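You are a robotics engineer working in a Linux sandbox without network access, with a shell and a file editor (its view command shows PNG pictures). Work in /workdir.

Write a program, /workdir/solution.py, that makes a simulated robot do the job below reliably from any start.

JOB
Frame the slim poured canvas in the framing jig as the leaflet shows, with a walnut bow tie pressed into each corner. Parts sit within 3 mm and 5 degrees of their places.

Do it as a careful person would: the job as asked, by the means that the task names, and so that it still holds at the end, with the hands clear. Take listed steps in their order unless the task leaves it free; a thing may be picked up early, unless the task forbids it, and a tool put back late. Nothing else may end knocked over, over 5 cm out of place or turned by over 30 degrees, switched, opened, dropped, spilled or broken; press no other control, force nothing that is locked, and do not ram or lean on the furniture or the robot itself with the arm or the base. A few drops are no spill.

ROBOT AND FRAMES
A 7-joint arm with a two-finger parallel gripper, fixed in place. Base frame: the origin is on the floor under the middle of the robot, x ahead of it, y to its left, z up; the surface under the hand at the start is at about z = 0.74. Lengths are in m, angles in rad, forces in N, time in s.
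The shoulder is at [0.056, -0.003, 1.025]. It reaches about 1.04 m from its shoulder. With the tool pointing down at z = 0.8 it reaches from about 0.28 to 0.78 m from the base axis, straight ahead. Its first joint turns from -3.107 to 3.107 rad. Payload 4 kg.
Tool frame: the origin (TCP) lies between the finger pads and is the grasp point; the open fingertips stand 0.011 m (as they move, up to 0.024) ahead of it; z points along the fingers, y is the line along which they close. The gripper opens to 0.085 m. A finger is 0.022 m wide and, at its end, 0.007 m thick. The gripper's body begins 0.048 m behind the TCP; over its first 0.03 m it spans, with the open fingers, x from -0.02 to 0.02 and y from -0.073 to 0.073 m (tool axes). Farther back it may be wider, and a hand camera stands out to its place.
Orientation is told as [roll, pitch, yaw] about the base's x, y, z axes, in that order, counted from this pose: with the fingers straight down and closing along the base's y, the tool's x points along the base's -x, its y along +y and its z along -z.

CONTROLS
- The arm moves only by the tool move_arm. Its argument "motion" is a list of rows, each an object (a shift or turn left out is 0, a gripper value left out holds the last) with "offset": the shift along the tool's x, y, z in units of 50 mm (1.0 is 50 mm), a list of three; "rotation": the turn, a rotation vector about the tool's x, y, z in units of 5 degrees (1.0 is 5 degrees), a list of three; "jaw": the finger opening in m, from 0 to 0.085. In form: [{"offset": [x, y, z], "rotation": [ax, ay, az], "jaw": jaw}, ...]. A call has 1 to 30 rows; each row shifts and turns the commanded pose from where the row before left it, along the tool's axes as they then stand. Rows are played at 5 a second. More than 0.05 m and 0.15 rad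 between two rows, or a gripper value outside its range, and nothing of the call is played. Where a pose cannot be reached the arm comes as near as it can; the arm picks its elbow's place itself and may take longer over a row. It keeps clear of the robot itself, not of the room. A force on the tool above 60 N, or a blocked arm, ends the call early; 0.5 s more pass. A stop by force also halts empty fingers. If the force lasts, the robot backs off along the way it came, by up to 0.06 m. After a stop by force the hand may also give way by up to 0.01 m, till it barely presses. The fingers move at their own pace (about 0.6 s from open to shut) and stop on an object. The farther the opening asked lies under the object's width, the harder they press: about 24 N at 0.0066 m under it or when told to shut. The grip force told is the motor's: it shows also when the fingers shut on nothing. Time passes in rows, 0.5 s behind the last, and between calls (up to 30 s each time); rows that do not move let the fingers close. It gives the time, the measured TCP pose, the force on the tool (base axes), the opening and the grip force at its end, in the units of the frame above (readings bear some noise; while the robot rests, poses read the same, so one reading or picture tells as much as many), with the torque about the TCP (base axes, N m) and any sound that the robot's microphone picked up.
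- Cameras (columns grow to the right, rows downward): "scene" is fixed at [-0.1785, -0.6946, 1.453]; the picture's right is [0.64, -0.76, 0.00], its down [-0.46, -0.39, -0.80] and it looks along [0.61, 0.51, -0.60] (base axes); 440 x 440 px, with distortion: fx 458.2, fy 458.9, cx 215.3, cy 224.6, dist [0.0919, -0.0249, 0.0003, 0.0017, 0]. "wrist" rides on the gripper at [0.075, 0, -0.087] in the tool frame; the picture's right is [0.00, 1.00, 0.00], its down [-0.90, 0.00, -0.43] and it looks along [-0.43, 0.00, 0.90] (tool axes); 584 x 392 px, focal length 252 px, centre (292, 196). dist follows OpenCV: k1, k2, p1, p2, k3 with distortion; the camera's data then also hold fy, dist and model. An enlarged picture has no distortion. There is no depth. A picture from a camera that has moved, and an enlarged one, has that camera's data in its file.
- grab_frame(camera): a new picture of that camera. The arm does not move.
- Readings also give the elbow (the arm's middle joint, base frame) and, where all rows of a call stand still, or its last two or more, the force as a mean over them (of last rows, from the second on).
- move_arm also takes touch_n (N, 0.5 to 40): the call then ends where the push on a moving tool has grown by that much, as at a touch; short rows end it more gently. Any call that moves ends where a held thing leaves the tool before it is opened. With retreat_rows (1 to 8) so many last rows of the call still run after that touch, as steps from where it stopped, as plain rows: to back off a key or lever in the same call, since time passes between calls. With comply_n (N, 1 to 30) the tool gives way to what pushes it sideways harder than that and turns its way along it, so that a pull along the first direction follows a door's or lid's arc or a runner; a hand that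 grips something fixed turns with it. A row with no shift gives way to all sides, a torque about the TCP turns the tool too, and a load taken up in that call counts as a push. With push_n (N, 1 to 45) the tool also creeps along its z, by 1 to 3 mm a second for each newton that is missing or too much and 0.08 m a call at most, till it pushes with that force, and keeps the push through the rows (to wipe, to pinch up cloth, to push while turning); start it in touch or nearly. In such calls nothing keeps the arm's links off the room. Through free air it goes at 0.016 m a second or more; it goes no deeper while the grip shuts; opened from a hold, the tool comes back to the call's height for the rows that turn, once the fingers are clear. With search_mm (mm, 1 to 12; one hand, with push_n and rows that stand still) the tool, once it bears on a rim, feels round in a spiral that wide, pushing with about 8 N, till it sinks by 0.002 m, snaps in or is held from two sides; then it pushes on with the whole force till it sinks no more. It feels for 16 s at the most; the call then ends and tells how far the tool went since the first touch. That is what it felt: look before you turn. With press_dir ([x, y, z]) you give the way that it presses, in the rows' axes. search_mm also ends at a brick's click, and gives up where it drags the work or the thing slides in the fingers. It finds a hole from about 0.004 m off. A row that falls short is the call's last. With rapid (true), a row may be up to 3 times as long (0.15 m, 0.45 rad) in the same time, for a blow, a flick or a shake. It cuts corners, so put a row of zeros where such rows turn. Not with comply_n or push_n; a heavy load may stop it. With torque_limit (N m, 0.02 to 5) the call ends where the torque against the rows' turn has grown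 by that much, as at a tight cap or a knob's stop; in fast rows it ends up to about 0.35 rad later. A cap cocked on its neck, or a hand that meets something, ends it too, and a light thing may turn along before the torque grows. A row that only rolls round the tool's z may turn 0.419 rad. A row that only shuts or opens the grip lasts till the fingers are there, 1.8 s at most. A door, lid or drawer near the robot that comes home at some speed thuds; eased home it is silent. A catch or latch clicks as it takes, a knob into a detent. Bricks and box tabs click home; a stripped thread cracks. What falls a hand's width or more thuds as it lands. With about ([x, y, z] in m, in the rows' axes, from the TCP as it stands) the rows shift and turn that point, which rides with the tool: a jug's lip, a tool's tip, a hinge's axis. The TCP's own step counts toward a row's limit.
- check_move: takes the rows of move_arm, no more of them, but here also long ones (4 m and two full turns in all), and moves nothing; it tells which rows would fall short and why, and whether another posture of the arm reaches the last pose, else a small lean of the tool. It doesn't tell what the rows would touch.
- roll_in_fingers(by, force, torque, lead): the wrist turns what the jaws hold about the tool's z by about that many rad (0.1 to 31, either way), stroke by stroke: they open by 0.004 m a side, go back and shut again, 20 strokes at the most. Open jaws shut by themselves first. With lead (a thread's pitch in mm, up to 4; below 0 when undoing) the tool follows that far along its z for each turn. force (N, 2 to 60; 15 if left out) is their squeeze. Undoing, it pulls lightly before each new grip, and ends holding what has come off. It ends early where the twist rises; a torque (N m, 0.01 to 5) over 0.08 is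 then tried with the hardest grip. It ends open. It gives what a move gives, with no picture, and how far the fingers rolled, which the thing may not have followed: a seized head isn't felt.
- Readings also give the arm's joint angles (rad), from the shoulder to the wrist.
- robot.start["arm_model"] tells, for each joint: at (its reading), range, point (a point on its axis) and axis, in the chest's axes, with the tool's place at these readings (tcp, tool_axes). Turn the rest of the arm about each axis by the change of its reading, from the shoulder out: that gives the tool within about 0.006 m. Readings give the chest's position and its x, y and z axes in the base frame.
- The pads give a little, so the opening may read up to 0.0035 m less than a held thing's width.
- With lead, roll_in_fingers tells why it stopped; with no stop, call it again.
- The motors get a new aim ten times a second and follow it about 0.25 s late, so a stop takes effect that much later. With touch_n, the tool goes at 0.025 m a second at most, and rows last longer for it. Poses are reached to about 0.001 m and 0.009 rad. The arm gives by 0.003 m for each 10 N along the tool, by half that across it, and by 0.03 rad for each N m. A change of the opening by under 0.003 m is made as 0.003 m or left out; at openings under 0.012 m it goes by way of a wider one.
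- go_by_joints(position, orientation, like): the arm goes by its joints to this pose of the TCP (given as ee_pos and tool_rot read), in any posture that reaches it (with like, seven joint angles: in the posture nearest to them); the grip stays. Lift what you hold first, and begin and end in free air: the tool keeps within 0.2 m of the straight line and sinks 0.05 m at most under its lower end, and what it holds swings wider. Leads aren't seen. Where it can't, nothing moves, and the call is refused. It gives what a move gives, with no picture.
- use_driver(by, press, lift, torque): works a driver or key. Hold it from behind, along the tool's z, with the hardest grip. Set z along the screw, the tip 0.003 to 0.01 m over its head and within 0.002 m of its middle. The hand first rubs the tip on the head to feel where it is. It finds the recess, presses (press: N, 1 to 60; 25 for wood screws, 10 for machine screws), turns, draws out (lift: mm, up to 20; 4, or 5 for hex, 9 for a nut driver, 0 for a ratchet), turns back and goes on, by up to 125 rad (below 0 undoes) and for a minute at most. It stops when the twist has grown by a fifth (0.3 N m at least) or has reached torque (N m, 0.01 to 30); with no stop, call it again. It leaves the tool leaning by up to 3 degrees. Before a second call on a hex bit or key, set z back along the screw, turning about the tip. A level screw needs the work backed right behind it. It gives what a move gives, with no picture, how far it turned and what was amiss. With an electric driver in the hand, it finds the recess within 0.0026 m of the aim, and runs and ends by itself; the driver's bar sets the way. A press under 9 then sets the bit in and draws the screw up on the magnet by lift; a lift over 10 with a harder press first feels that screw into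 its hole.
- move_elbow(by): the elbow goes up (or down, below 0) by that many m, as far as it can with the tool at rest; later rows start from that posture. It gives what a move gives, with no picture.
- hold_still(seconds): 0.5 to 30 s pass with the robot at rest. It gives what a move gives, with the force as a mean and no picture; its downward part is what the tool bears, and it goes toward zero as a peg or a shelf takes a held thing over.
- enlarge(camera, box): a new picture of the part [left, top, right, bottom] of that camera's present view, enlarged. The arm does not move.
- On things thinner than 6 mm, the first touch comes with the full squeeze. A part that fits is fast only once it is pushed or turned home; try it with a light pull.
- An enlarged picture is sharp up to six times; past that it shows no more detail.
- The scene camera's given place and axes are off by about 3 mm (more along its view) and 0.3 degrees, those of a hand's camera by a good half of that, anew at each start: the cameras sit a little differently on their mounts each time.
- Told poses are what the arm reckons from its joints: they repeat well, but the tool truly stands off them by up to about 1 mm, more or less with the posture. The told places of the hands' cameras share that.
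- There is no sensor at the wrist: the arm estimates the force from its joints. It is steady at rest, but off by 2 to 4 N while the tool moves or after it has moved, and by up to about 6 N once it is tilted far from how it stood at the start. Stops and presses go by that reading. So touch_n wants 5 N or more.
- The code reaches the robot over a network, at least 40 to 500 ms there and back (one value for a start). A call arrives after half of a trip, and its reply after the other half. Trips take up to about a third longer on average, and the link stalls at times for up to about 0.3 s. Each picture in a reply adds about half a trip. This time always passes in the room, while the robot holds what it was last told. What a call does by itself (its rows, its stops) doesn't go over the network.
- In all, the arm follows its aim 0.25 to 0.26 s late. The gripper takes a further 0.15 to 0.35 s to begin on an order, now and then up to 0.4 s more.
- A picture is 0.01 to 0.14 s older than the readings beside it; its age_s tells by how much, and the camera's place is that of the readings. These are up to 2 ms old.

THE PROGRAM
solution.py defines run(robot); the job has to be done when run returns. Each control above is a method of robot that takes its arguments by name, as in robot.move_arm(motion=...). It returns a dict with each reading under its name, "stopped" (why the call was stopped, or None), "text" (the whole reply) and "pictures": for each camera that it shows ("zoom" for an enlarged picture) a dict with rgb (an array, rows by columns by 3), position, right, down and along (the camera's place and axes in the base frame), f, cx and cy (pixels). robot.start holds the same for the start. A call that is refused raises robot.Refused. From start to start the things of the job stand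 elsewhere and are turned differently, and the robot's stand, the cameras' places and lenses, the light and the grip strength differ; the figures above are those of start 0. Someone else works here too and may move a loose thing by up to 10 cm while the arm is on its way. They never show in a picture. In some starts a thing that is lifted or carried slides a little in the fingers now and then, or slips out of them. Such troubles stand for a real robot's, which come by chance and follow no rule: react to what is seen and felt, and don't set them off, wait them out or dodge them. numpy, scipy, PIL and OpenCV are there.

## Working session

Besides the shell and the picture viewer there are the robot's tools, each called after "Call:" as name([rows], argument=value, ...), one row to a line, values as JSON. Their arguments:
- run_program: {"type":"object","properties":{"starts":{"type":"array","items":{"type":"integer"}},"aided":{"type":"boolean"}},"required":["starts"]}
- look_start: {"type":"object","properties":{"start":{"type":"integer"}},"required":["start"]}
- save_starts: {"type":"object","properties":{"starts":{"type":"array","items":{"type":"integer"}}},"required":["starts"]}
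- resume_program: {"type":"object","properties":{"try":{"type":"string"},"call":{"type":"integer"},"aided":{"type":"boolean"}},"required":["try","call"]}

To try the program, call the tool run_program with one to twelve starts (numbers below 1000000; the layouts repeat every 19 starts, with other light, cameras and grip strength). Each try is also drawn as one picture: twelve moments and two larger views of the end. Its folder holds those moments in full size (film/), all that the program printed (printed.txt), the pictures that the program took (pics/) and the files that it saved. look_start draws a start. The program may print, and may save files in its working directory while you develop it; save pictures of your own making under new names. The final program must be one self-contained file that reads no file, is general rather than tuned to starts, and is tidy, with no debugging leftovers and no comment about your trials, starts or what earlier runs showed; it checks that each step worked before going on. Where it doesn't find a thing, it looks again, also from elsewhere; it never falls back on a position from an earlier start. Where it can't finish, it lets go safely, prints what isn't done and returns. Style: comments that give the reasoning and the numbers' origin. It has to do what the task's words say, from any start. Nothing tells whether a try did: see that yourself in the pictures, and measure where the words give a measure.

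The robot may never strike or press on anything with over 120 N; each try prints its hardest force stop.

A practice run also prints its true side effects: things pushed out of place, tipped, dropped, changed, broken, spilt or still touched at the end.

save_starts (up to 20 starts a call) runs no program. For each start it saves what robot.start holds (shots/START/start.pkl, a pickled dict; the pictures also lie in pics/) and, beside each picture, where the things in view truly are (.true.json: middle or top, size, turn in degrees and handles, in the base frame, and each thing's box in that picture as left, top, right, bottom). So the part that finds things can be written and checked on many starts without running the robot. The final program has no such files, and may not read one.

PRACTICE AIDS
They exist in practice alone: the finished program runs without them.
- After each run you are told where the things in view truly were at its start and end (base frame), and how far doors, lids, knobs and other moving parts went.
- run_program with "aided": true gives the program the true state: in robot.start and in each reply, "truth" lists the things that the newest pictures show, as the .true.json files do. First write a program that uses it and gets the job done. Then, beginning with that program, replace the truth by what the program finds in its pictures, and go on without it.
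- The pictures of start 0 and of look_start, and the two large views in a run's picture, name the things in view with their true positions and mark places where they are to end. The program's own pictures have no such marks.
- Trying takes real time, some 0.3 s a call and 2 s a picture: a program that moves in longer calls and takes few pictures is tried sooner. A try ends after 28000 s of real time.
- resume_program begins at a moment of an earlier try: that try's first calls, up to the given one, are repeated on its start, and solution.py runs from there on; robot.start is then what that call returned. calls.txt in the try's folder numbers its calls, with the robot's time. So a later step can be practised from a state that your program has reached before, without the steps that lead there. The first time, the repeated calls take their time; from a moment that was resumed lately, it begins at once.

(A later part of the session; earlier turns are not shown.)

```bash
cd /workdir; cat src/1_shapes.py src/2_vision.py
```

```text
"""Frame the slim poured canvas in the framing jig.

The leaflet's order is: two long bars, two short bars, four bow ties, the canvas.
Every part is found with the wrist camera by fitting its edges, and is measured again
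in the fingers, in the same picture as its place, because the fits (0.4 mm for a bar,
0.2 mm for a tie) are finer than the arm's and the camera's told poses.
"""
import functools
import itertools
from dataclasses import dataclass

import cv2
import numpy as np
from numpy.linalg import inv, norm
from scipy import ndimage
from scipy.spatial import ConvexHull, cKDTree
from scipy.spatial.transform import Rotation

MM = 0.001
DEG = np.pi / 180
TABLE_Z = 0.74


# ---------------------------------------------------------------------------------------
# Poses (4 x 4 matrices)
# ---------------------------------------------------------------------------------------

def rigid(position=(0, 0, 0), turn=(0, 0, 0)):
    """The pose with this position and rotation vector."""
    pose = np.eye(4)
    pose[:3, :3] = Rotation.from_rotvec(turn).as_matrix()
    pose[:3, 3] = position
    return pose


def level(x=0.0, y=0.0, z=0.0, yaw=0.0):
    return rigid((x, y, z), (0, 0, yaw))


def place(pose, points):
    return np.asarray(points) @ pose[:3, :3].T + pose[:3, 3]


def difference(pose, other):
    """Shift and rotation vector that lead from pose to other, in the axes of pose."""
    step = inv(pose) @ other
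    return np.r_[step[:3, 3], Rotation.from_matrix(step[:3, :3]).as_rotvec()]


def yaw_of(pose):
    return np.arctan2(pose[1, 0], pose[0, 0])


def tilt_of(pose):
    return np.arccos(np.clip(pose[2, 2], -1, 1))


def wrap(angle, period=2 * np.pi):
    return (angle + period / 2) % period - period / 2


# ---------------------------------------------------------------------------------------
# Shapes. Outer sizes are those of the kit; the details were measured by fitting these
# same models to enlarged pictures from several sides. All are given in mm.
# ---------------------------------------------------------------------------------------

class Shape:
    """Sharp edges to be seen, and convex lumps that hide edges and take up room."""

    def __init__(self, edges, lumps):
        self.edges = np.array(edges, float).reshape(-1, 2, 3) * MM
        self.lumps = [np.array(lump, float) * MM for lump in lumps]
        self.faces = [np.unique(ConvexHull(lump).equations.round(7), axis=0)
                      for lump in self.lumps]
        self.corners = np.vstack(self.lumps)


def raised(outline, z):
    return [(x, y, z) for x, y in outline]


def loop(points):
    return list(zip(points, points[1:] + points[:1]))


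def prism(outline, low, high):
    return raised(outline, low) + raised(outline, high)


def rectangle(half_x, half_y, x=0.0, y=0.0):
    return [(x + i * half_x, y + j * half_y) for i, j in ((1, 1), (-1, 1), (-1, -1), (1, -1))]


BAR_WIDTH, BAR_HEIGHT, LEDGE_HEIGHT = 32, 18, 6
POCKET_DEPTH = 12
# Half a pocket's rim, as (into the bar, along the mitre).
POCKET_RIM = [(0, -3.4), (10.3, -6.28), (10.3, 6.28), (0, 3.4)]
TIE_LENGTH, TIE_WIDTH, TIE_HEIGHT = 20, 12, 14
CANVAS_LENGTH, CANVAS_WIDTH, CANVAS_HEIGHT = 160, 54, 20
BOARD_HEIGHT, STOP_HEIGHT = 12, 9
# The pockets' middles in the finished frame (230 x 124 mm), half a bar's width inside it.
CORNER_X, CORNER_Y = 99, 46


def bar_shape(pocket_x):
    """Origin under the middle of the top; x along the bar, y toward its ledge."""
    def end(side):
        mitre = np.array([-side, 1]) / np.sqrt(2)
        inward = np.array([-side, -1]) / np.sqrt(2)
        middle = np.array([side * (pocket_x - 0.2), 0])
        pocket = [middle + deep * inward + along * mitre for deep, along in POCKET_RIM]
        tip, wall, ledge = (middle + np.array([-side, 1]) * y for y in (-16, 16, 28))
        return [tuple(point) for point in (tip, *pocket, wall, ledge)]

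    a, b = end(1), end(-1)
    top, floor = BAR_HEIGHT, BAR_HEIGHT - POCKET_DEPTH
    foot = [a[0], a[6], b[6], b[0]]
    edges = loop(raised(a[:6] + b[5::-1], top)) + loop(raised(foot, 0))
    edges += loop(raised([a[5], a[6], b[6], b[5]], LEDGE_HEIGHT))
    lumps = [prism(foot, 0, floor), prism([a[5], a[6], b[6], b[5]], 0, LEDGE_HEIGHT)]
    lumps += [prism([a[i], a[j], b[j], b[i]], 0, top) for i, j in ((0, 2), (2, 3), (3, 5))]
    for e in (a, b):
        edges += [prism([e[0]], 0, top), prism([e[5]], LEDGE_HEIGHT, top)]
        lumps += [prism(e[:3], 0, top), prism(e[3:6], 0, top)]
    return Shape(edges, lumps)


def pocket_shape():
    """One bar's half of a pocket, in the frame of the tie that sits in it."""
    return Shape(loop(raised(POCKET_RIM, POCKET_DEPTH))[:3], [prism(POCKET_RIM, 0, POCKET_DEPTH)])


def tie_shape():
    """Origin under the middle, x along it. Both faces have a chamfer 0.5 wide and 1 high."""
    def ring(inset, z):
        x, end, neck = TIE_LENGTH / 2 - inset, TIE_WIDTH / 2 - inset, 3.2 - inset
        return raised([(x, end), (0, neck), (-x, end), (-x, -end), (0, -neck), (x, -end)], z)

    rings = [ring(0.5, 0), ring(0, 1), ring(0, TIE_HEIGHT - 1), ring(0.5, TIE_HEIGHT)]
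    points = np.vstack(rings)
    edges = sum(map(loop, rings), []) + list(zip(rings[1], rings[2]))
    return Shape(edges, [points[points[:, 0] >= 0], points[points[:, 0] <= 0]])


def canvas_shape():
    """Origin under the middle, x toward the red end."""
    outline = rectangle(CANVAS_LENGTH / 2, CANVAS_WIDTH / 2)
    low, high = raised(outline, 0), raised(outline, CANVAS_HEIGHT)
    return Shape(loop(low) + loop(high) + list(zip(low, high)), [low + high])


def jig_shape():
    """Origin in the middle of the board's top, x along it: a centre plate and eight stops."""
    edges = loop(raised(rectangle(144.55, 84.55), 0))
    lumps = [prism(rectangle(145, 85), -BOARD_HEIGHT, 0)]
    blocks = [(0, 0, 70.5, 17.55, 5, 2, 3)]
    for i, j in itertools.product((1, -1), repeat=2):
        blocks += [(93 * i, 68.4 * j, 17, 6, STOP_HEIGHT, 2.5, 4),
                   (121.4 * i, 44 * j, 6, 13, STOP_HEIGHT, 2.5, 4)]
    for x, y, half_x, half_y, height, bevel, bevel_height in blocks:
        outline = rectangle(half_x, half_y, x, y)
        rings = [raised(outline, 0), raised(outline, height - bevel_height),
                 raised(rectangle(half_x - bevel, half_y - bevel, x, y), height)]
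        edges += sum(map(loop, rings), [])
        lumps.append(sum(rings, []))
    return Shape(edges, lumps)


LEAFLET_LEAN = 28 * DEG
# The card's outline and its three dark drawings, as (leftward, up the card).
LEAFLET_CARD = rectangle(210, 151, 0, 151)
LEAFLET_DRAWINGS = [rectangle(69, 41, -131, 68),
                    [(62, 115), (-50, 81), (-18, 32), (92, 69)],
                    [(173, 233), (102, 210), (122, 179), (193, 203)]]


def on_leaflet(outline):
    return [(up * np.sin(LEAFLET_LEAN), left, up * np.cos(LEAFLET_LEAN)) for left, up in outline]


def leaflet_shape():
    """Origin in the middle of its foot, x away from the reader; solid down to the table."""
    card = on_leaflet(LEAFLET_CARD)
    edges = sum((loop(on_leaflet(outline)) for outline in [LEAFLET_CARD] + LEAFLET_DRAWINGS), [])
    return Shape(edges, [card + [(x + 20, y, 0) for x, y, _ in card]])


LONG, SHORT, TIE, CANVAS = "long bar", "short bar", "bow tie", "canvas"
JIG, LEAFLET, POCKET = "jig", "leaflet", "pocket"
SHAPES = {LONG: bar_shape(CORNER_X), SHORT: bar_shape(CORNER_Y), TIE: tie_shape(),
          CANVAS: canvas_shape(), JIG: jig_shape(), LEAFLET: leaflet_shape(),
          POCKET: pocket_shape()}
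KIT = {LONG: 2, SHORT: 2, TIE: 4, CANVAS: 1}


@dataclass(eq=False)
class Thing:
    kind: str
    pose: np.ndarray

    @property
    def shape(self):
        return SHAPES[self.kind]

    @property
    def middle(self):
        corners = self.shape.corners
        return place(self.pose, (corners.min(0) + corners.max(0)) / 2)

    def lumps(self):
        return [place(self.pose, lump) for lump in self.shape.lumps]


def tip_ahead(opening):
    """How far the fingertips stand ahead of the TCP: they swing on links of 57 mm, from
    24 mm (shut) to 11 mm (open), as felt against the table."""
    link = 57.15 * MM
    return 24.4 * MM - link + np.sqrt(link ** 2 - (opening / 2 - 5.7 * MM) ** 2)


def finger_lumps(opening):
    """Pads, their backings and the links, in the tool frame."""
    y, tip = opening / MM / 2, tip_ahead(opening) / MM
    one_side = [
        [(11, y, tip), (11, y + 7.5, tip), (11, y, tip - 38), (11, y + 7.5, tip - 38)],
        [(8, y + 7, tip - 4), (8, y + 13, tip - 4), (9, y + 7, tip - 40), (9, y + 22, tip - 40)],
        [(20, y, tip - 38), (20, y + 30, tip - 40), (20, 58 + 0.36 * y, -52),
         (20, 58 + 0.36 * y, -90), (20, 4, -72), (20, 4, -90)]]
    return [np.array([(i * a, side * b, c) for a, b, c in lump for i in (1, -1)]) * MM
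            for lump in one_side for side in (1, -1)]


PALM = np.array(prism(rectangle(20, 30), -90, -48)) * MM
# Behind the palm: the wrist, the camera, a box opposite to it and the arm's own camera head.
WRIST_LUMPS = [np.array(lump) * MM for lump in (
    prism([(47 * np.cos(a), 47 * np.sin(a)) for a in np.arange(12) * 30 * DEG], -350, -72),
    prism(rectangle(36, 18, 66), -125, -78),
    prism(rectangle(16, 22, -48), -130, -78),
    prism(rectangle(22, 47, 52), -175, -132))]


# ---------------------------------------------------------------------------------------
# Pictures
# ---------------------------------------------------------------------------------------

def paint_over(canvas, points, value=1):
    """Fill the convex hull of these (column, row) points."""
    hull = cv2.convexHull(np.round(np.clip(points, -3e4, 3e4) * 8).astype(np.int32))
    cv2.fillConvexPoly(canvas, hull, value, shift=3)


def grown(mask, cells):
    size = 2 * int(round(cells)) + 1
    return cv2.dilate(mask, cv2.getStructuringElement(cv2.MORPH_ELLIPSE, (size, size)))


def told_pose(shot):
    pose = rigid(shot["position"])
    axes = np.column_stack([shot["right"], shot["down"], shot["along"]])
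    pose[:3, :3] = Rotation.from_matrix(axes).as_matrix()
    return pose


@dataclass
class Camera:
    mount: np.ndarray   # its told pose in the tool frame
    error: np.ndarray   # its true pose in its told frame
    grey: np.ndarray    # the bare table's colour, which stands for light and colour cast


class Picture:
    def __init__(self, shot, camera, opening):
        self.rgb = shot["rgb"].astype(np.float32)
        self.size = np.array(self.rgb.shape[1::-1])
        self.focal = shot["f"]
        self.centre = np.array([shot["cx"], shot["cy"]]) - 0.5
        self.told, self.camera = told_pose(shot), camera
        self.tool = self.told @ inv(camera.mount)
        hand = np.zeros(self.rgb.shape[:2], np.uint8)
        for lump in finger_lumps(opening) + [PALM]:
            paint_over(hand, self.pixels(place(self.tool, lump)))
        # The links are drawn roughly: keep 0.012 rad (1.5 mm at the fingers) away from them.
        self.clear = 1 - grown(hand, 0.012 * self.focal)
        self.known_colours = None

    @property
    def pose(self):
        return self.told @ self.camera.error

    def project(self, seen):
        """Pixels of points in the camera's frame."""
        return self.centre + self.focal * seen[..., :2] / np.maximum(seen[..., 2:], 1e-4)

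    def pixels(self, points):
        return self.project(place(inv(self.pose), points))

    def shows(self, pixels, border=0):
        inside = ((pixels >= border) & (pixels <= self.size - 1 - border)).all(-1)
        column, row = np.clip(pixels, 0, self.size - 1).astype(int).T
        return inside & (self.clear[row, column] > 0)

    def colour(self, name):
        """Where the picture has this material. The limits are on log ratios against the
        table: pine reads red 0.2 and yellow 0.35, walnut 0.28 and 0.17 and is dark."""
        if self.known_colours is None:
            logs = np.log((cv2.GaussianBlur(self.rgb, (0, 0), 0.7) + 4) / (self.camera.grey + 4))
            red, yellow = logs[..., 0] - logs[..., 1], logs[..., 1] - logs[..., 2]
            light = logs.mean(2)
            table = (abs(red) < 0.09) & (abs(yellow) < 0.12) & (abs(light + 0.1) < 0.45)
            pine = (red > 0.09) & (red < 0.45) & (yellow > 0.18) & (yellow > red)
            self.known_colours = {
                "other": ~table, "pine": pine, "paint": (red > 0.03) & ~table & ~pine,
                "walnut": ((red > 0.11) & (red < 0.55) & (yellow > -0.03) & (yellow < red)
                           & (light < -0.2)),
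                "red": (red > 0.6) & (yellow > -0.2) & (light > -0.4),
                "blue": (red < -0.2) & (yellow < -0.15)}
        return self.known_colours[name]

    def warp(self, image, origin, step_u, step_v, size):
        """The image as it falls on the plane origin + column * step_u + row * step_v."""
        to_camera = inv(self.pose)
        plane = np.column_stack([to_camera[:3, :3] @ step_u, to_camera[:3, :3] @ step_v,
                                 place(to_camera, origin)])
        lens = np.array([[self.focal, 0, self.centre[0]], [0, self.focal, self.centre[1]],
                         [0, 0, 1]])
        out = cv2.warpPerspective(image.astype(np.float32), lens @ plane, size,
                                  flags=cv2.INTER_LINEAR | cv2.WARP_INVERSE_MAP)
        depth = (plane[2, 0] * np.arange(size[0]) + plane[2, 2]
                 + plane[2, 1] * np.arange(size[1])[:, None])
        return out * (depth > 0)

    def outline(self, things):
        mask = np.zeros_like(self.clear)
        for thing in things:
            for lump in thing.lumps():
                seen = place(inv(self.pose), lump)
                if seen[:, 2].max() > 0.02:
                    seen[:, 2] = np.maximum(seen[:, 2], 0.02)
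                    paint_over(mask, self.project(seen))
        return mask


class Plan:
    """A grid over the table: columns along x, rows along y."""

    def __init__(self, low, high, cell):
        self.low, self.cell = np.array(low, float), cell
        self.size = tuple(int(n) for n in np.ceil((np.array(high) - low) / cell))

    def empty(self, dtype=np.float32):
        return np.zeros(self.size[::-1], dtype)

    def cells(self, points):
        return (np.asarray(points)[..., :2] - self.low) / self.cell

    def point(self, column, row):
        return self.low + self.cell * np.array([column, row])

    def read(self, grid, points):
        index = np.clip(np.rint(self.cells(points)).astype(int), 0, np.array(self.size) - 1)
        return grid[index[..., 1], index[..., 0]]

    def warp(self, picture, image, z):
        return picture.warp(image, np.r_[self.low, z], (self.cell, 0, 0), (0, self.cell, 0),
                            self.size)

    def mosaic(self, pictures, colour, low, high, known=()):
        """The share of the pictures that show this colour both at the low and at the high
        level, known things aside: so a thing between these levels leaves just its footprint."""
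        votes, voters = self.empty(), self.empty()
< truncated lines 371-381 >
...-------------------------

def hidden(points, eye, things):
    """Which points have one of the things between them and the eye."""
    covered = np.zeros(len(points), bool)
    for thing in things:
        start = place(inv(thing.pose), points)
        ray = place(inv(thing.pose), eye) - start
        for faces in thing.shape.faces:
            # A skin of 0.05 mm keeps a lump from hiding its own edges.
            outside, rate = start @ faces[:, :3].T + faces[:, 3] + 0.05 * MM, ray @ faces[:, :3].T
            crossing = -outside / np.where(rate == 0, 1e-12, rate)
            enter = np.where(rate < 0, crossing, 0).max(1)
            covered |= np.maximum(enter, 0) < np.where(rate >= 0, crossing, 1).min(1)
    return covered


def edge_samples(picture, thing, others):
    """Points along the visible edges: in the thing's frame, as pixels, the direction of
    their edge in the picture, and whether no other edge runs within 3 pixels."""
    edges = thing.shape.edges
    ends = picture.pixels(place(thing.pose, edges))
    lengths = norm(ends[:, 1] - ends[:, 0], axis=1)
    counts = np.minimum(lengths / 4, 150).astype(int)
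    edge = np.repeat(np.arange(len(edges)), counts)
    share = np.concatenate([np.arange(1, n + 1) / (n + 1) for n in counts])
    points = edges[edge, 0] + share[:, None] * (edges[edge, 1] - edges[edge, 0])
    world = place(thing.pose, points)
    pixels = picture.pixels(world)
    keep = picture.shows(pixels, border=5)
    keep[keep] = ~hidden(world[keep], picture.pose[:3, 3], [thing, *others])
    edge, points, pixels = edge[keep], points[keep], pixels[keep]
    along = (ends[edge, 1] - ends[edge, 0]) / lengths[edge, None]
    i, j = cKDTree(pixels).query_pairs(4.5, output_type="ndarray").T
    gap = pixels[i] - pixels[j]
    gap = abs(gap[:, 0] * along[i, 1] - gap[:, 1] * along[i, 0])
    crowded = (edge[i] != edge[j]) & (gap > 0.6) & (gap < 3)
    alone = np.ones(len(points), bool)
    alone[i[crowded]] = alone[j[crowded]] = False
    return points, pixels, along, alone


def edge_offsets(picture, pixels, along, reach):
    """How far the likeliest edge within reach lies across each sample (NaN: there is none)."""
    across = along[:, ::-1] * (1, -1)
    steps = np.arange(-reach - 4, reach + 4.1, 0.5)
    grid = (pixels[:, None, None] + steps[:, None, None] * across[:, None, None]
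            + np.arange(-3, 4)[:, None] * along[:, None, None]).astype(np.float32)
    grid = grid.reshape(len(pixels), -1, 2)
    strips = cv2.remap(picture.rgb, grid, None, cv2.INTER_LINEAR, borderMode=cv2.BORDER_REPLICATE)
    profiles = strips.reshape(len(pixels), len(steps), -1, 3).mean(2)
    slope = 2 * norm(ndimage.gaussian_filter1d(profiles, 1.5, axis=1, order=1), axis=2)
    # The flat parts of the profiles tell how steep the grain alone is.
    least = max(2.0, 3 * np.percentile(slope, 25))
    before, here, after = slope[:, :-2], slope[:, 1:-1], slope[:, 2:]
    steps = steps[1:-1]
    peak = (here > before) & (here >= after) & (here > least) & (abs(steps) <= reach)
    merit = peak * np.minimum(here, 6 * least) * np.exp(-(steps / reach) ** 2)
    best = np.arange(len(pixels)), merit.argmax(1)
    bend = np.minimum(before[best] - 2 * here[best] + after[best], -1e-6)
    offsets = steps[best[1]] + 0.25 * (before[best] - after[best]) / bend
    return np.where(peak[best], offsets, np.nan), across


def edge_equations(picture, thing, others, reach):
    """Offsets (pixels), their weights, and how they change with a small shift and turn of the
    thing (in its own axes) and of the camera."""
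    points, pixels, along, alone = edge_samples(picture, thing, others)
    if len(points) == 0:
        return np.zeros(0), np.zeros(0), np.zeros((0, 12))
    offsets, across = edge_offsets(picture, pixels, along, reach)
    to_camera = inv(picture.pose) @ thing.pose
    seen = place(to_camera, points)
    pull = np.c_[across, -(across * seen[:, :2]).sum(1) / seen[:, 2]] * picture.focal / seen[:, 2:]
    own = pull @ to_camera[:3, :3]
    change = np.c_[own, np.cross(points, own), -pull, -np.cross(seen, pull)]
    return offsets, np.where(alone, 1.0, 0.1), change


@dataclass
class Fit:
    pose: np.ndarray
    support: float   # the share of the visible edges that the pictures bear out
    seen: int        # the number of samples on visible edges


def spread(x=0.0, y=0.0, z=0.0, roll=0.0, pitch=0.0, yaw=0.0):
    """How far a pose may be off along and about the base's axes, in mm and degrees."""
    return np.maximum(np.r_[np.array([x, y, z]) * MM, np.array([roll, pitch, yaw]) * DEG], 1e-6)


def fit_edges(thing, pictures, doubt, others=(), reach=6, axes=np.eye(4), camera_doubt=None):
    """Move the thing until its edges lie on those in the pictures.

    doubt is the spread of its pose along and about these axes; reach is how many pixels
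    its edges may be off. With camera_doubt the camera's mounting error is fitted too.
    """
    camera = pictures[0].camera
    thing = Thing(thing.kind, thing.pose.copy())
    first, first_error = thing.pose.copy(), camera.error.copy()
    turn = np.kron(np.eye(2), axes[:3, :3].T @ first[:3, :3])
    prior = np.zeros((12, 12))
    prior[:6, :6] = turn.T @ np.diag(doubt ** -2.0) @ turn
    prior[6:, 6:] = np.diag((spread() if camera_doubt is None else camera_doubt) ** -2.0)
    for within in [r for r in (24, 16, 11, 8, 6, 4, 3) if r <= reach] + [3, 2, 2]:
        offsets, weights, change = (np.concatenate(part) for part in zip(
            *(edge_equations(picture, thing, others, within) for picture in pictures)))
        found = ~np.isnan(offsets)
        if found.sum() < 12:
            return Fit(first, 0.0, len(offsets))
        gone = np.r_[difference(first, thing.pose), difference(first_error, camera.error)]
        step = np.zeros(12)
        for _ in range(6):
            left = offsets[found] - change[found] @ step
            weighted = change[found].T * weights[found] / (1 + (4 * left / within) ** 2)
            step = np.linalg.solve(weighted @ change[found] + prior,
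                                   weighted @ offsets[found] - prior @ gone)
        thing.pose = thing.pose @ rigid(step[:3], step[3:6])
        if camera_doubt is not None:
            camera.error = camera.error @ rigid(step[6:9], step[9:])
    borne_out = abs(offsets[found] - change[found] @ step) < 1.2
    return Fit(thing.pose, weights[found][borne_out].sum() / weights.sum(), len(offsets))


def locate(thing, picture, doubt, others=(), axes=np.eye(4)):
    """Like fit_edges, where the edges may be too far off to be told from their neighbours:
    poses all over the doubt are tried first, for the one whose edges lie on steep slopes."""
    points, pixels, along, _ = edge_samples(picture, thing, others)
    if len(points) < 12:
        return Fit(thing.pose, 0.0, len(points))
    some = slice(None, None, len(points) // 200 + 1)
    arms, across = points[some] @ thing.pose[:3, :3].T, along[some, ::-1] * (1, -1)

    def projected(steps):
        turns = Rotation.from_rotvec(steps[:, 3:] @ axes[:3, :3].T).as_matrix()
        shifts = thing.pose[:3, 3] + steps[:, :3] @ axes[:3, :3].T
        return picture.pixels(arms @ turns.transpose(0, 2, 1) + shifts[:, None])

    # A grid out to twice the doubt, with steps that move the edges by a few pixels.
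    spans = np.sqrt((((projected(np.diag(2 * doubt)) - pixels[some]) * across).sum(2) ** 2).mean(1))
    stride = 2.0
    while np.prod(2 * (spans // stride) + 1) > 8000:
        stride *= 1.2
    grid = np.array(list(itertools.product(
        *(np.arange(-n, n + 1) * 2 / max(n, 1) for n in spans // stride))))
    there = projected(grid * doubt)
    column, row = np.clip(np.rint(there), 0, picture.size - 1).astype(int).transpose(2, 0, 1)
    slope_x, slope_y = (
        ndimage.gaussian_filter(picture.rgb, (stride / 2, stride / 2, 0), order)[row, column]
        for order in ((0, 1, 0), (1, 0, 0)))
    steep = np.sqrt(norm(slope_x * across[:, :1] + slope_y * across[:, 1:], axis=2))
    shown = picture.shows(there.reshape(-1, 2), border=3).reshape(steep.shape)
    merit = (steep * shown).sum(1) / (shown.sum(1) + 0.3 * len(arms))
    best = grid[(merit * np.exp(-0.01 * (grid ** 2).sum(1))).argmax()] * doubt
    pose = rigid(turn=axes[:3, :3] @ best[3:]) @ thing.pose
    pose[:3, 3] = thing.pose[:3, 3] + axes[:3, :3] @ best[:3]
    return fit_edges(Thing(thing.kind, pose), [picture], doubt, others, 2 * stride, axes)


# ---------------------------------------------------------------------------------------
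# Finding things
# ---------------------------------------------------------------------------------------

COLOUR = {LONG: "pine", SHORT: "pine", TIE: "walnut", CANVAS: "paint", JIG: "blue"}
WORKSPACE = (0.1, -0.9), (1.05, 0.8)


def match_outline(plan, belief, thing, yaws, count=1):
    """The best places for the thing's footprint in a map of its colour, as (score, pose).
    The thing stands at the origin and is tried at each yaw. Full inside and empty around
    scores 1."""
    radius = norm(thing.shape.corners, axis=1).max()
    border = max(2.5 * MM, 0.05 * radius)
    half = int((radius + border) / plan.cell) + 2
    best, best_yaw = plan.empty() - 1, plan.empty()
    for yaw in yaws:
        stencil = np.zeros((2 * half + 1,) * 2, np.uint8)
        # Of the jig only the plate and the stops are blue.
        for lump in Thing(thing.kind, level(yaw=yaw) @ thing.pose).lumps()[thing.kind == JIG:]:
            paint_over(stencil, lump[:, :2] / plan.cell + half)
        rim = grown(stencil, border / plan.cell) - stencil
        score = cv2.filter2D(belief, -1, stencil / stencil.sum() - 0.7 * rim / rim.sum(),
                             borderType=cv2.BORDER_CONSTANT)
        best_yaw[score > best] = yaw
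        best = np.maximum(best, score)
    found = []
    for _ in range(count):
        row, column = np.unravel_index(best.argmax(), best.shape)
        pose = level(*plan.point(column, row), 0, best_yaw[row, column]) @ thing.pose
        found.append((float(best[row, column]), pose))
        # No second thing has its middle inside this one.
        taken = np.zeros(best.shape, np.uint8)
        paint_over(taken, plan.cells(place(pose, thing.shape.corners)))
        best[grown(taken, 4 * MM / plan.cell) > 0] = -1
    return found


def find_jig(pictures):
    plan, z = Plan(*WORKSPACE, 2 * MM), TABLE_Z + BOARD_HEIGHT * MM
    belief = plan.mosaic(pictures, COLOUR[JIG], z + 2 * MM, z + 5 * MM)
    # Its x is taken toward the robot's left, which is the left in the leaflet's drawings.
    (score, pose), = match_outline(plan, belief, Thing(JIG, level(z=z)), np.arange(0, 180, 2) * DEG)
    fit = fit_edges(Thing(JIG, pose), pictures, spread(9, 9, yaw=5), reach=4)
    return Thing(JIG, fit.pose) if score > 0.4 and fit.support > 0.4 else None


def find_leaflet(pictures):
    """Sweep a leaning plane over the table, for the place where the two large drawings in the
    leaflet's lower row fall on it alike in all pictures. In blue light they are dark all over."""
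    cell, span, size = 5 * MM, 0.8, (320, 27)
    stencil = np.ones((size[1], 70), np.float32)
    for drawing in LEAFLET_DRAWINGS:
        paint_over(stencil, np.array(drawing) * MM / cell + (42, 0), 0)
    blues = [cv2.GaussianBlur(np.minimum(picture.rgb[..., 2] / picture.camera.grey[2], 0.9),
                              (0, 0), 1.5) * picture.clear for picture in pictures]
    best = (0.6, None)
    for yaw, x in itertools.product(np.arange(-32, 33, 4) * DEG, np.arange(0.5, 1.0, 0.008)):
        foot = level(x, 0, TABLE_Z, yaw)
        plane = (place(foot, (0, -span, 0)),
                 *(np.array(on_leaflet([(cell, 0), (0, cell)])) @ foot[:3, :3].T), size)
        blue = sum(picture.warp(image, *plane) for picture, image in zip(pictures, blues))
        views = sum(picture.warp(picture.clear, *plane) for picture in pictures)
        mean = ((blue + 0.07) / (views + 0.1)).astype(np.float32)
        scores = cv2.matchTemplate(mean, stencil, cv2.TM_CCOEFF_NORMED)[0]
        if scores.max() > best[0]:
            best = scores.max(), foot @ level(y=(scores.argmax() + 42) * cell - span)
    if best[1] is None:
        return None
    fit = fit_edges(Thing(LEAFLET, best[1]), pictures, spread(10, 10, yaw=4), reach=8)
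    return Thing(LEAFLET, fit.pose) if fit.support > 0.3 else None


def red_end_first(canvas, pictures):
    """The canvas's pose, turned about if need be so that its x points to the red end."""
    patch = np.mgrid[45:76:3, -20:21:4, CANVAS_HEIGHT:CANVAS_HEIGHT + 1].reshape(3, -1).T * MM
    poses, votes = [canvas.pose, canvas.pose @ level(yaw=np.pi)], [0, 0]
    for picture, i in itertools.product(pictures, (0, 1)):
        pixels = picture.pixels(place(poses[i], patch))
        column, row = pixels[picture.shows(pixels)].astype(int).T
        votes[i] += picture.colour("red")[row, column].sum()
    return poses[int(np.argmax(votes))]


def find_parts(pictures, wanted, known):
    """Parts that lie on the table, in pictures from high up; wanted tells how many of each kind."""
    parts = []
    # Real parts score at least 0.6, 0.8, 0.77 and 0.33; other wood and paint stay below these.
    for kind, least in ((CANVAS, 0.42), (LONG, 0.62), (SHORT, 0.68), (TIE, 0.25)):
        if not wanted[kind]:
            continue
        plan = Plan(*WORKSPACE, (1 if kind == TIE else 2) * MM)
        top = TABLE_Z + SHAPES[kind].corners[:, 2].max()
        belief = plan.mosaic(pictures, COLOUR[kind], TABLE_Z + 2 * MM, top - 2 * MM, known + parts)
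        yaws = np.arange(0, 180, 15) if kind == TIE else np.arange(0, 360, 4)
        rated = []
        for score, pose in match_outline(plan, belief, Thing(kind, level(z=TABLE_Z)),
                                         yaws * DEG, count=wanted[kind] + 3):
            if score > least:
                fit = fit_edges(Thing(kind, pose), pictures, spread(5, 5, yaw=10), known + parts,
                                reach=3 if kind == TIE else 4)
                rated += [(score + fit.support, Thing(kind, fit.pose))] * (fit.support > 0.5)
        parts += [thing for _, thing in sorted(rated, key=lambda r: -r[0])[:wanted[kind]]]
    for part in parts:
        if part.kind == CANVAS:
            part.pose = red_end_first(part, pictures)
    return parts


def find_clutter(pictures, known):
    """Points in other people's things. Their height can't be told from above, so whatever
    stands out from the table is taken as 70 mm high; flat paint splashes drop out, because the
    pictures don't agree on them 15 mm up."""
    plan = Plan(*WORKSPACE, 3 * MM)
    standing = (plan.mosaic(pictures, "other", TABLE_Z, TABLE_Z + 15 * MM, known) > 0.8)
    standing = ndimage.binary_opening(standing, np.ones((4, 4)))
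    rows, columns = np.nonzero(standing)
    return np.array([(*plan.point(column, row), TABLE_Z + z * MM)
                     for row, column in zip(rows, columns)
                     for z in (25, 48, 70)]).reshape(-1, 3)
```

```bash
cd /workdir; sed -n 120,145p src/2_vision.py; cat src/3_arm.py src/4_room.py
```

```text
        return grid[index[..., 1], index[..., 0]]

    def warp(self, picture, image, z):
        return picture.warp(image, np.r_[self.low, z], (self.cell, 0, 0), (0, self.cell, 0),
                            self.size)

    def mosaic(self, pictures, colour, low, high, known=()):
        """The share of the pictures that show this colour both at the low and at the high
        level, known things aside: so a thing between these levels leaves just its footprint."""
        votes, voters = self.empty(), self.empty()
        for picture in pictures:
            mask = picture.colour(colour) * picture.clear * (1 - picture.outline(known))
            votes += self.warp(picture, mask, low) * self.warp(picture, mask, high)
            voters += (self.warp(picture, picture.clear, low)
                       * self.warp(picture, picture.clear, high))
        return votes / np.maximum(voters, 1)


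# ---------------------------------------------------------------------------------------
# Fitting a shape's edges to pictures
# ---------------------------------------------------------------------------------------

def hidden(points, eye, things):
    """Which points have one of the things between them and the eye."""
    covered = np.zeros(len(points), bool)
    for thing in things:


# ---------------------------------------------------------------------------------------
# The arm
# ---------------------------------------------------------------------------------------

DOWN = rigid(turn=(0, np.pi, 0))    # the tool at orientation [0, 0, 0]
OPEN, SHUT = 0.085, 0.0
# From the robot's arm model: where its first two axes meet, and the lengths of its links.
SHOULDER = np.array([0.06, 0.0, 1.0247])
UPPER_ARM, FOREARM, WRIST_TO_TCP = 0.4208, 0.3145, 0.3095


class Surprise(Exception):
    """Things are not as believed: the hand has to come clear and look again."""


def wrist_twist(pose):
    """The last joint's angle at this pose with the elbow up, or None if it is out of reach."""
    reach = pose[:3, 3] - WRIST_TO_TCP * pose[:3, 2] - SHOULDER
    distance = norm(reach)
    if not 0.255 < distance < UPPER_ARM + FOREARM - 0.008:
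        return None
    elbow_axis = np.array([-reach[1], reach[0], 0]) / norm(reach[:2])
    sag = np.arccos((distance ** 2 + FOREARM ** 2 - UPPER_ARM ** 2) / (2 * distance * FOREARM))
    forearm = (np.cos(sag) * reach + np.sin(sag) * np.cross(elbow_axis, reach)) / distance
    wrist_axis = np.cross(forearm, pose[:3, 2])
    # The wrist bends by 2.04 rad at most, and spins about when it comes near to straight.
    if not 0.25 < np.arccos(forearm @ pose[:3, 2]) < 2.0 or wrist_axis @ elbow_axis < 0:
        return None
    return np.arctan2(wrist_axis @ pose[:3, 0], wrist_axis @ -pose[:3, 1])


def reachable(pose):
    """The last joint ends at 3.05 rad; 0.2 rad are left for the elbow's own choice."""
    twist = wrist_twist(pose)
    return twist is not None and abs(twist) < 2.85


def to_polar(pose):
    """Radius, azimuth, height, yaw, and the tool's lean in the axes turned by that yaw."""
    x, y = pose[:2, 3] - SHOULDER[:2]
    axis = np.cross((0, 0, -1), pose[:3, 2])
    lean = axis / np.sinc(np.arcsin(min(norm(axis), 1)) / np.pi)
    yaw = yaw_of(rigid(turn=-lean) @ pose @ DOWN)
    return np.r_[np.hypot(x, y), np.arctan2(y, x), pose[2, 3], yaw,
                 place(level(yaw=-yaw), lean)[:2]]


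def from_polar(radius, azimuth, z, yaw, lean_x=0.0, lean_y=0.0):
    x, y = SHOULDER[:2] + radius * np.array([np.cos(azimuth), np.sin(azimuth)])
    return level(x, y, z, yaw) @ rigid(turn=(lean_x, lean_y, 0)) @ DOWN


def route(start, goal, twist=None):
    """Poses a row apart that swing round the shoulder from start to goal, or None.

    The hand turns the way that keeps the last joint off its ends; twist is that joint's
    reading at the start, if the arm stands there.
    """
    first, last = to_polar(start), to_polar(goal)
    if twist is None:
        twist = wrist_twist(start)
    if twist is None or wrist_twist(goal) is None:
        return None
    # For an upright tool the joint's angle is the yaw less the azimuth, but for half a turn.
    turn = wrist_twist(goal) - twist + last[1] - first[1]
    last[3] = first[3] + turn + wrap(last[3] - first[3] - turn)
    change = last - first
    length = norm([change[0], change[1] * max(first[0], last[0]), change[2]])
    count = int(max(length / 0.035, norm(change[3:]) / 0.13)) + 1
    poses = [from_polar(*(first + change * (i + 1) / count)) for i in range(count)]
    return poses if all(wrist_twist(pose) is not None for pose in poses) else None


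def route_through(poses, twist=None):
    legs = [route(start, goal, twist if start is poses[0] else None)
            for start, goal in zip(poses, poses[1:])]
    return None if None in legs else sum(legs, [])


def lifted(pose, by):
    return level(z=by) @ pose


class Arm:
    """Turns poses into rows. Rows go on from the commanded pose, so that is kept as aim."""

    def __init__(self, robot):
        self.robot = robot
        self.jaw = OPEN
        self.read(robot.start)
        self.aim = self.pose

    def read(self, reply):
        turn = Rotation.from_euler("xyz", reply["tool_rot"]).as_rotvec()
        self.pose = rigid(reply["ee_pos"], turn) @ DOWN
        self.opening, self.twist = reply["grip_width"], reply["joint angles"][6]
        self.force = np.array(reply["force"])
        return reply

    def play(self, poses, jaw=None, **options):
        """Go through these poses. Tells why the arm stopped short, if it did."""
        self.jaw = self.jaw if jaw is None else jaw
        for first in range(0, len(poses), 30):
            path = [self.aim] + poses[first:first + 30]
            steps = [difference(a, b) for a, b in zip(path, path[1:])]
            rows = [{"offset": (step[:3] / 0.05).tolist(), "jaw": float(self.jaw),
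                     "rotation": (step[3:] / (5 * DEG)).tolist()} for step in steps]
            reply = self.read(self.robot.move_arm(motion=rows, **options))
            self.aim = path[-1]
            if reply["stopped"]:
                # The commanded pose now lies on the way, as far along as the tool got.
                way = [a @ rigid(share * step[:3], share * step[3:])
                       for a, step in zip(path, steps) for share in np.linspace(0, 1, 100)]
                self.aim = min(way, key=lambda pose: norm(pose[:3, 3] - self.pose[:3, 3]))
                return reply["stopped"]
        return None

    def way_through(self, *goals):
        poses = route_through([self.aim, *goals], self.twist)
        if poses is None:
            raise Surprise("a pose is out of reach")
        return poses

    def follow(self, poses, jaw=None, **options):
        """Go through free air. The last row stands still, for the arm to settle."""
        why = self.play(poses + poses[-1:], jaw, **options)
        # The joints stick and slip by 0.5 mm; a greater lag means that the aim was lost track of.
        lag = difference(self.aim, self.pose)
        if norm(lag[:3]) > 1.8 * MM or norm(lag[3:]) > 0.02:
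            self.aim = self.pose
        if why:
            raise Surprise(f"the arm stopped: {why}")

    def go(self, *goals, jaw=None):
        self.follow(self.way_through(*goals), jaw)

    def settle(self, goal):
        """Come down to the goal, again and again until the hand stands within 0.3 mm of it."""
        lags = [np.zeros(2)]
        for attempt in range(4):
            aim = level(*-np.mean(lags[attempt > 0:], axis=0)) @ goal
            self.go(lifted(aim, 2 * MM), aim)
            if norm(self.pose[:2, 3] - goal[:2, 3]) < 0.3 * MM:
                return
            lags.append(self.pose[:2, 3] - self.aim[:2, 3])

    def feel(self, *goals, newtons=6):
        """Go slowly through these poses, until something is touched. 6 N is the lightest
        touch that stands out from the error of the force reading."""
        return self.play(self.way_through(*goals), touch_n=newtons)

    def set_jaw(self, jaw):
        self.play([self.aim], jaw)


# ---------------------------------------------------------------------------------------
# Room for the hand, and grips
# ---------------------------------------------------------------------------------------

@functools.lru_cache(maxsize=None)
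def skin(shape):
    """Points all over a shape, closer together than a finger is thick (or, on the leaflet,
    than the margin that is kept from it)."""
    spacing = (8 if shape is SHAPES[LEAFLET] else 2.5) * MM
    points = []
    for lump in shape.lumps:
        for a, b, c in lump[ConvexHull(lump).simplices]:
            n = int(1.5 * max(norm(b - a), norm(c - a), norm(c - b)) / spacing) + 1
            i, j = np.triu_indices(n + 1)
            points.append(a + np.outer(i, b - a) / n + np.outer(n - j, c - a) / n)
    points = np.vstack(points)
    return points[np.unique(np.round(points / spacing), axis=0, return_index=True)[1]]


@functools.lru_cache(maxsize=None)
def hand_shape(opening_mm):
    return Shape([], [lump / MM for lump in finger_lumps(opening_mm * MM) + [PALM] + WRIST_LUMPS])


class Room:
    """What the hand and its load must keep off: the table, things, and loose points."""
    AMPLE = 25 * MM

    def __init__(self, things, points):
        self.points = np.vstack([place(thing.pose, skin(thing.shape)) for thing in things]
                                + [points])

    def gap(self, shape, pose, over_table=1.0 * MM):
        """The least distance from the shape to anything, up to AMPLE; below 0 they overlap."""
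        corners = place(pose, shape.corners)
        low, high = corners.min(0) - self.AMPLE, corners.max(0) + self.AMPLE
        if corners[:, 2].min() < TABLE_Z + over_table:
            return -self.AMPLE
        near = self.points[self.points[:, 2] > low[2]]
        near = place(inv(pose), near[((near > low) & (near < high)).all(1)])
        gap = self.AMPLE
        for lump, faces in zip(shape.lumps, shape.faces):
            inside = near[((near > lump.min(0) - gap) & (near < lump.max(0) + gap)).all(1)]
            if len(inside):
                gap = min(gap, (inside @ faces[:, :3].T + faces[:, 3]).max(1).min())
        return gap

    def hand_gap(self, tool, *openings):
        return min(self.gap(hand_shape(round(opening / MM)), tool) for opening in openings)


@dataclass(eq=False)
class Grip:
    tool: np.ndarray    # the tool's pose in the part's frame
    width: float
    cost: float         # 0 for the grip that suits the part best
    fine: bool          # upright and shallow enough to set the part into its place


def grips(kind):
    """The ways to take a part. The hand may pitch about the line on which the fingers close,
    which leaves the pads flat on the part and lets the arm reach farther out."""
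    # Rows of (closing direction, width, heights of the fingertips over the part's foot), with
    # the best first. A bar is taken above its ledge, or above the jig's board if it lies
    # against that. The canvas and the ties sink into the frame, so they are taken by their tops.
    sides = {LONG: [(0, BAR_WIDTH, (8, 13.5))], SHORT: [(0, BAR_WIDTH, (8, 13.5))],
             CANVAS: [(0, CANVAS_WIDTH, (13.5, 5))],
             TIE: [(90, TIE_LENGTH, (7.5, 2.5)), (0, TIE_WIDTH, (2.5, 7.5))]}[kind]
    # The camera sees up to 95 mm along the tool's x, so a long bar is best taken off its middle.
    best, farthest = {LONG: (25, 75), SHORT: (0, 22), CANVAS: (0, 60), TIE: (0, 0)}[kind]
    shifts = sorted({best, *range(-farthest, farthest + 1, 15 if farthest > 30 else 11)})
    # A tie may have fallen on its side or end; pitching the hand through stands it up again.
    pitches = range(-180, 180, 15) if kind == TIE else range(-45, 46, 15)
    middle = TIE_HEIGHT / 2 if kind == TIE else 12
    found = []
    for (direction, width, heights), flip, shift, pitch in itertools.product(
            sides, (0, 180), shifts, pitches):
        lean = wrap(pitch, 90) * DEG
        for rank, height in enumerate(heights):
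            # The lower corner of the 22 mm wide fingertip comes down to that height.
            back = (height + 11 * abs(np.sin(lean)) - middle) / np.cos(lean)
            if back > 5 and pitch:
                continue
            tool = (level(z=middle * MM, yaw=(direction + flip) * DEG) @ level(x=-shift * MM)
                    @ rigid(turn=(0, pitch * DEG, 0)) @ DOWN
                    @ level(z=-back * MM - tip_ahead(width * MM)))
            fine = (pitch == 0 and width == sides[0][1] and abs(shift - best) <= 45
                    and (rank == 0 or kind in (LONG, SHORT)))
            cost = abs(shift - best) / 40 + abs(lean) / (20 * DEG) + (height > 7) * (not fine) / 2
            found.append(Grip(tool, width * MM, cost + rank * fine, fine))
    return found


GRIPS = {kind: grips(kind) for kind in KIT}
HOVER = 50 * MM     # a part that is lifted so far passes 18 mm over the frame and its ties


@dataclass(eq=False)
class Hold:
    """A grip on a part as it lies."""
    part: Thing
    grip: Grip
    skew: float         # the hand's yaw against the part's; the pads then turn the part square
    opening: float      # of the fingers as they come down
    cost: float

    @property
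    def tool(self):
        tool = self.part.pose @ self.grip.tool
        tips = rigid(place(tool, (0, 0, tip_ahead(self.grip.width))))
        return tips @ level(yaw=self.skew) @ inv(tips) @ tool


def usable(tool):
    """Within reach, also from straight above, and leaning by no more than 50 degrees."""
    return tool[2, 2] < -np.cos(50 * DEG) and reachable(tool) and reachable(lifted(tool, HOVER))


def holds(part, room, fine, skews=(0,)):
    """The grips on the part for which the hand has reach and room, the best first."""
    found = []
    for grip, skew in itertools.product(GRIPS[part.kind], skews):
        hold = Hold(part, grip, skew, 0.0, grip.cost + abs(skew) / (12 * DEG))
        tool = hold.tool
        if (fine and not grip.fine) or not usable(tool):
            continue
        if skew and room.gap(part.shape, tool @ inv(grip.tool), over_table=-1) < 0:
            continue
        across = grip.width / np.cos(skew) + 22 * MM * abs(np.tan(skew))
        # 7 mm a side take up any error in the part's place; 3 mm do after a close look.
        for spare in (14 * MM, 6 * MM):
            gap = room.hand_gap(tool, across + spare, grip.width)
            if gap > 1.2 * MM and across + spare < OPEN:
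                hold.opening = across + spare
                hold.cost += max(0, 5 - gap / MM) / 2 + (14 - spare / MM) / 8
                found.append(hold)
                break
    return sorted(found, key=lambda hold: hold.cost)
```

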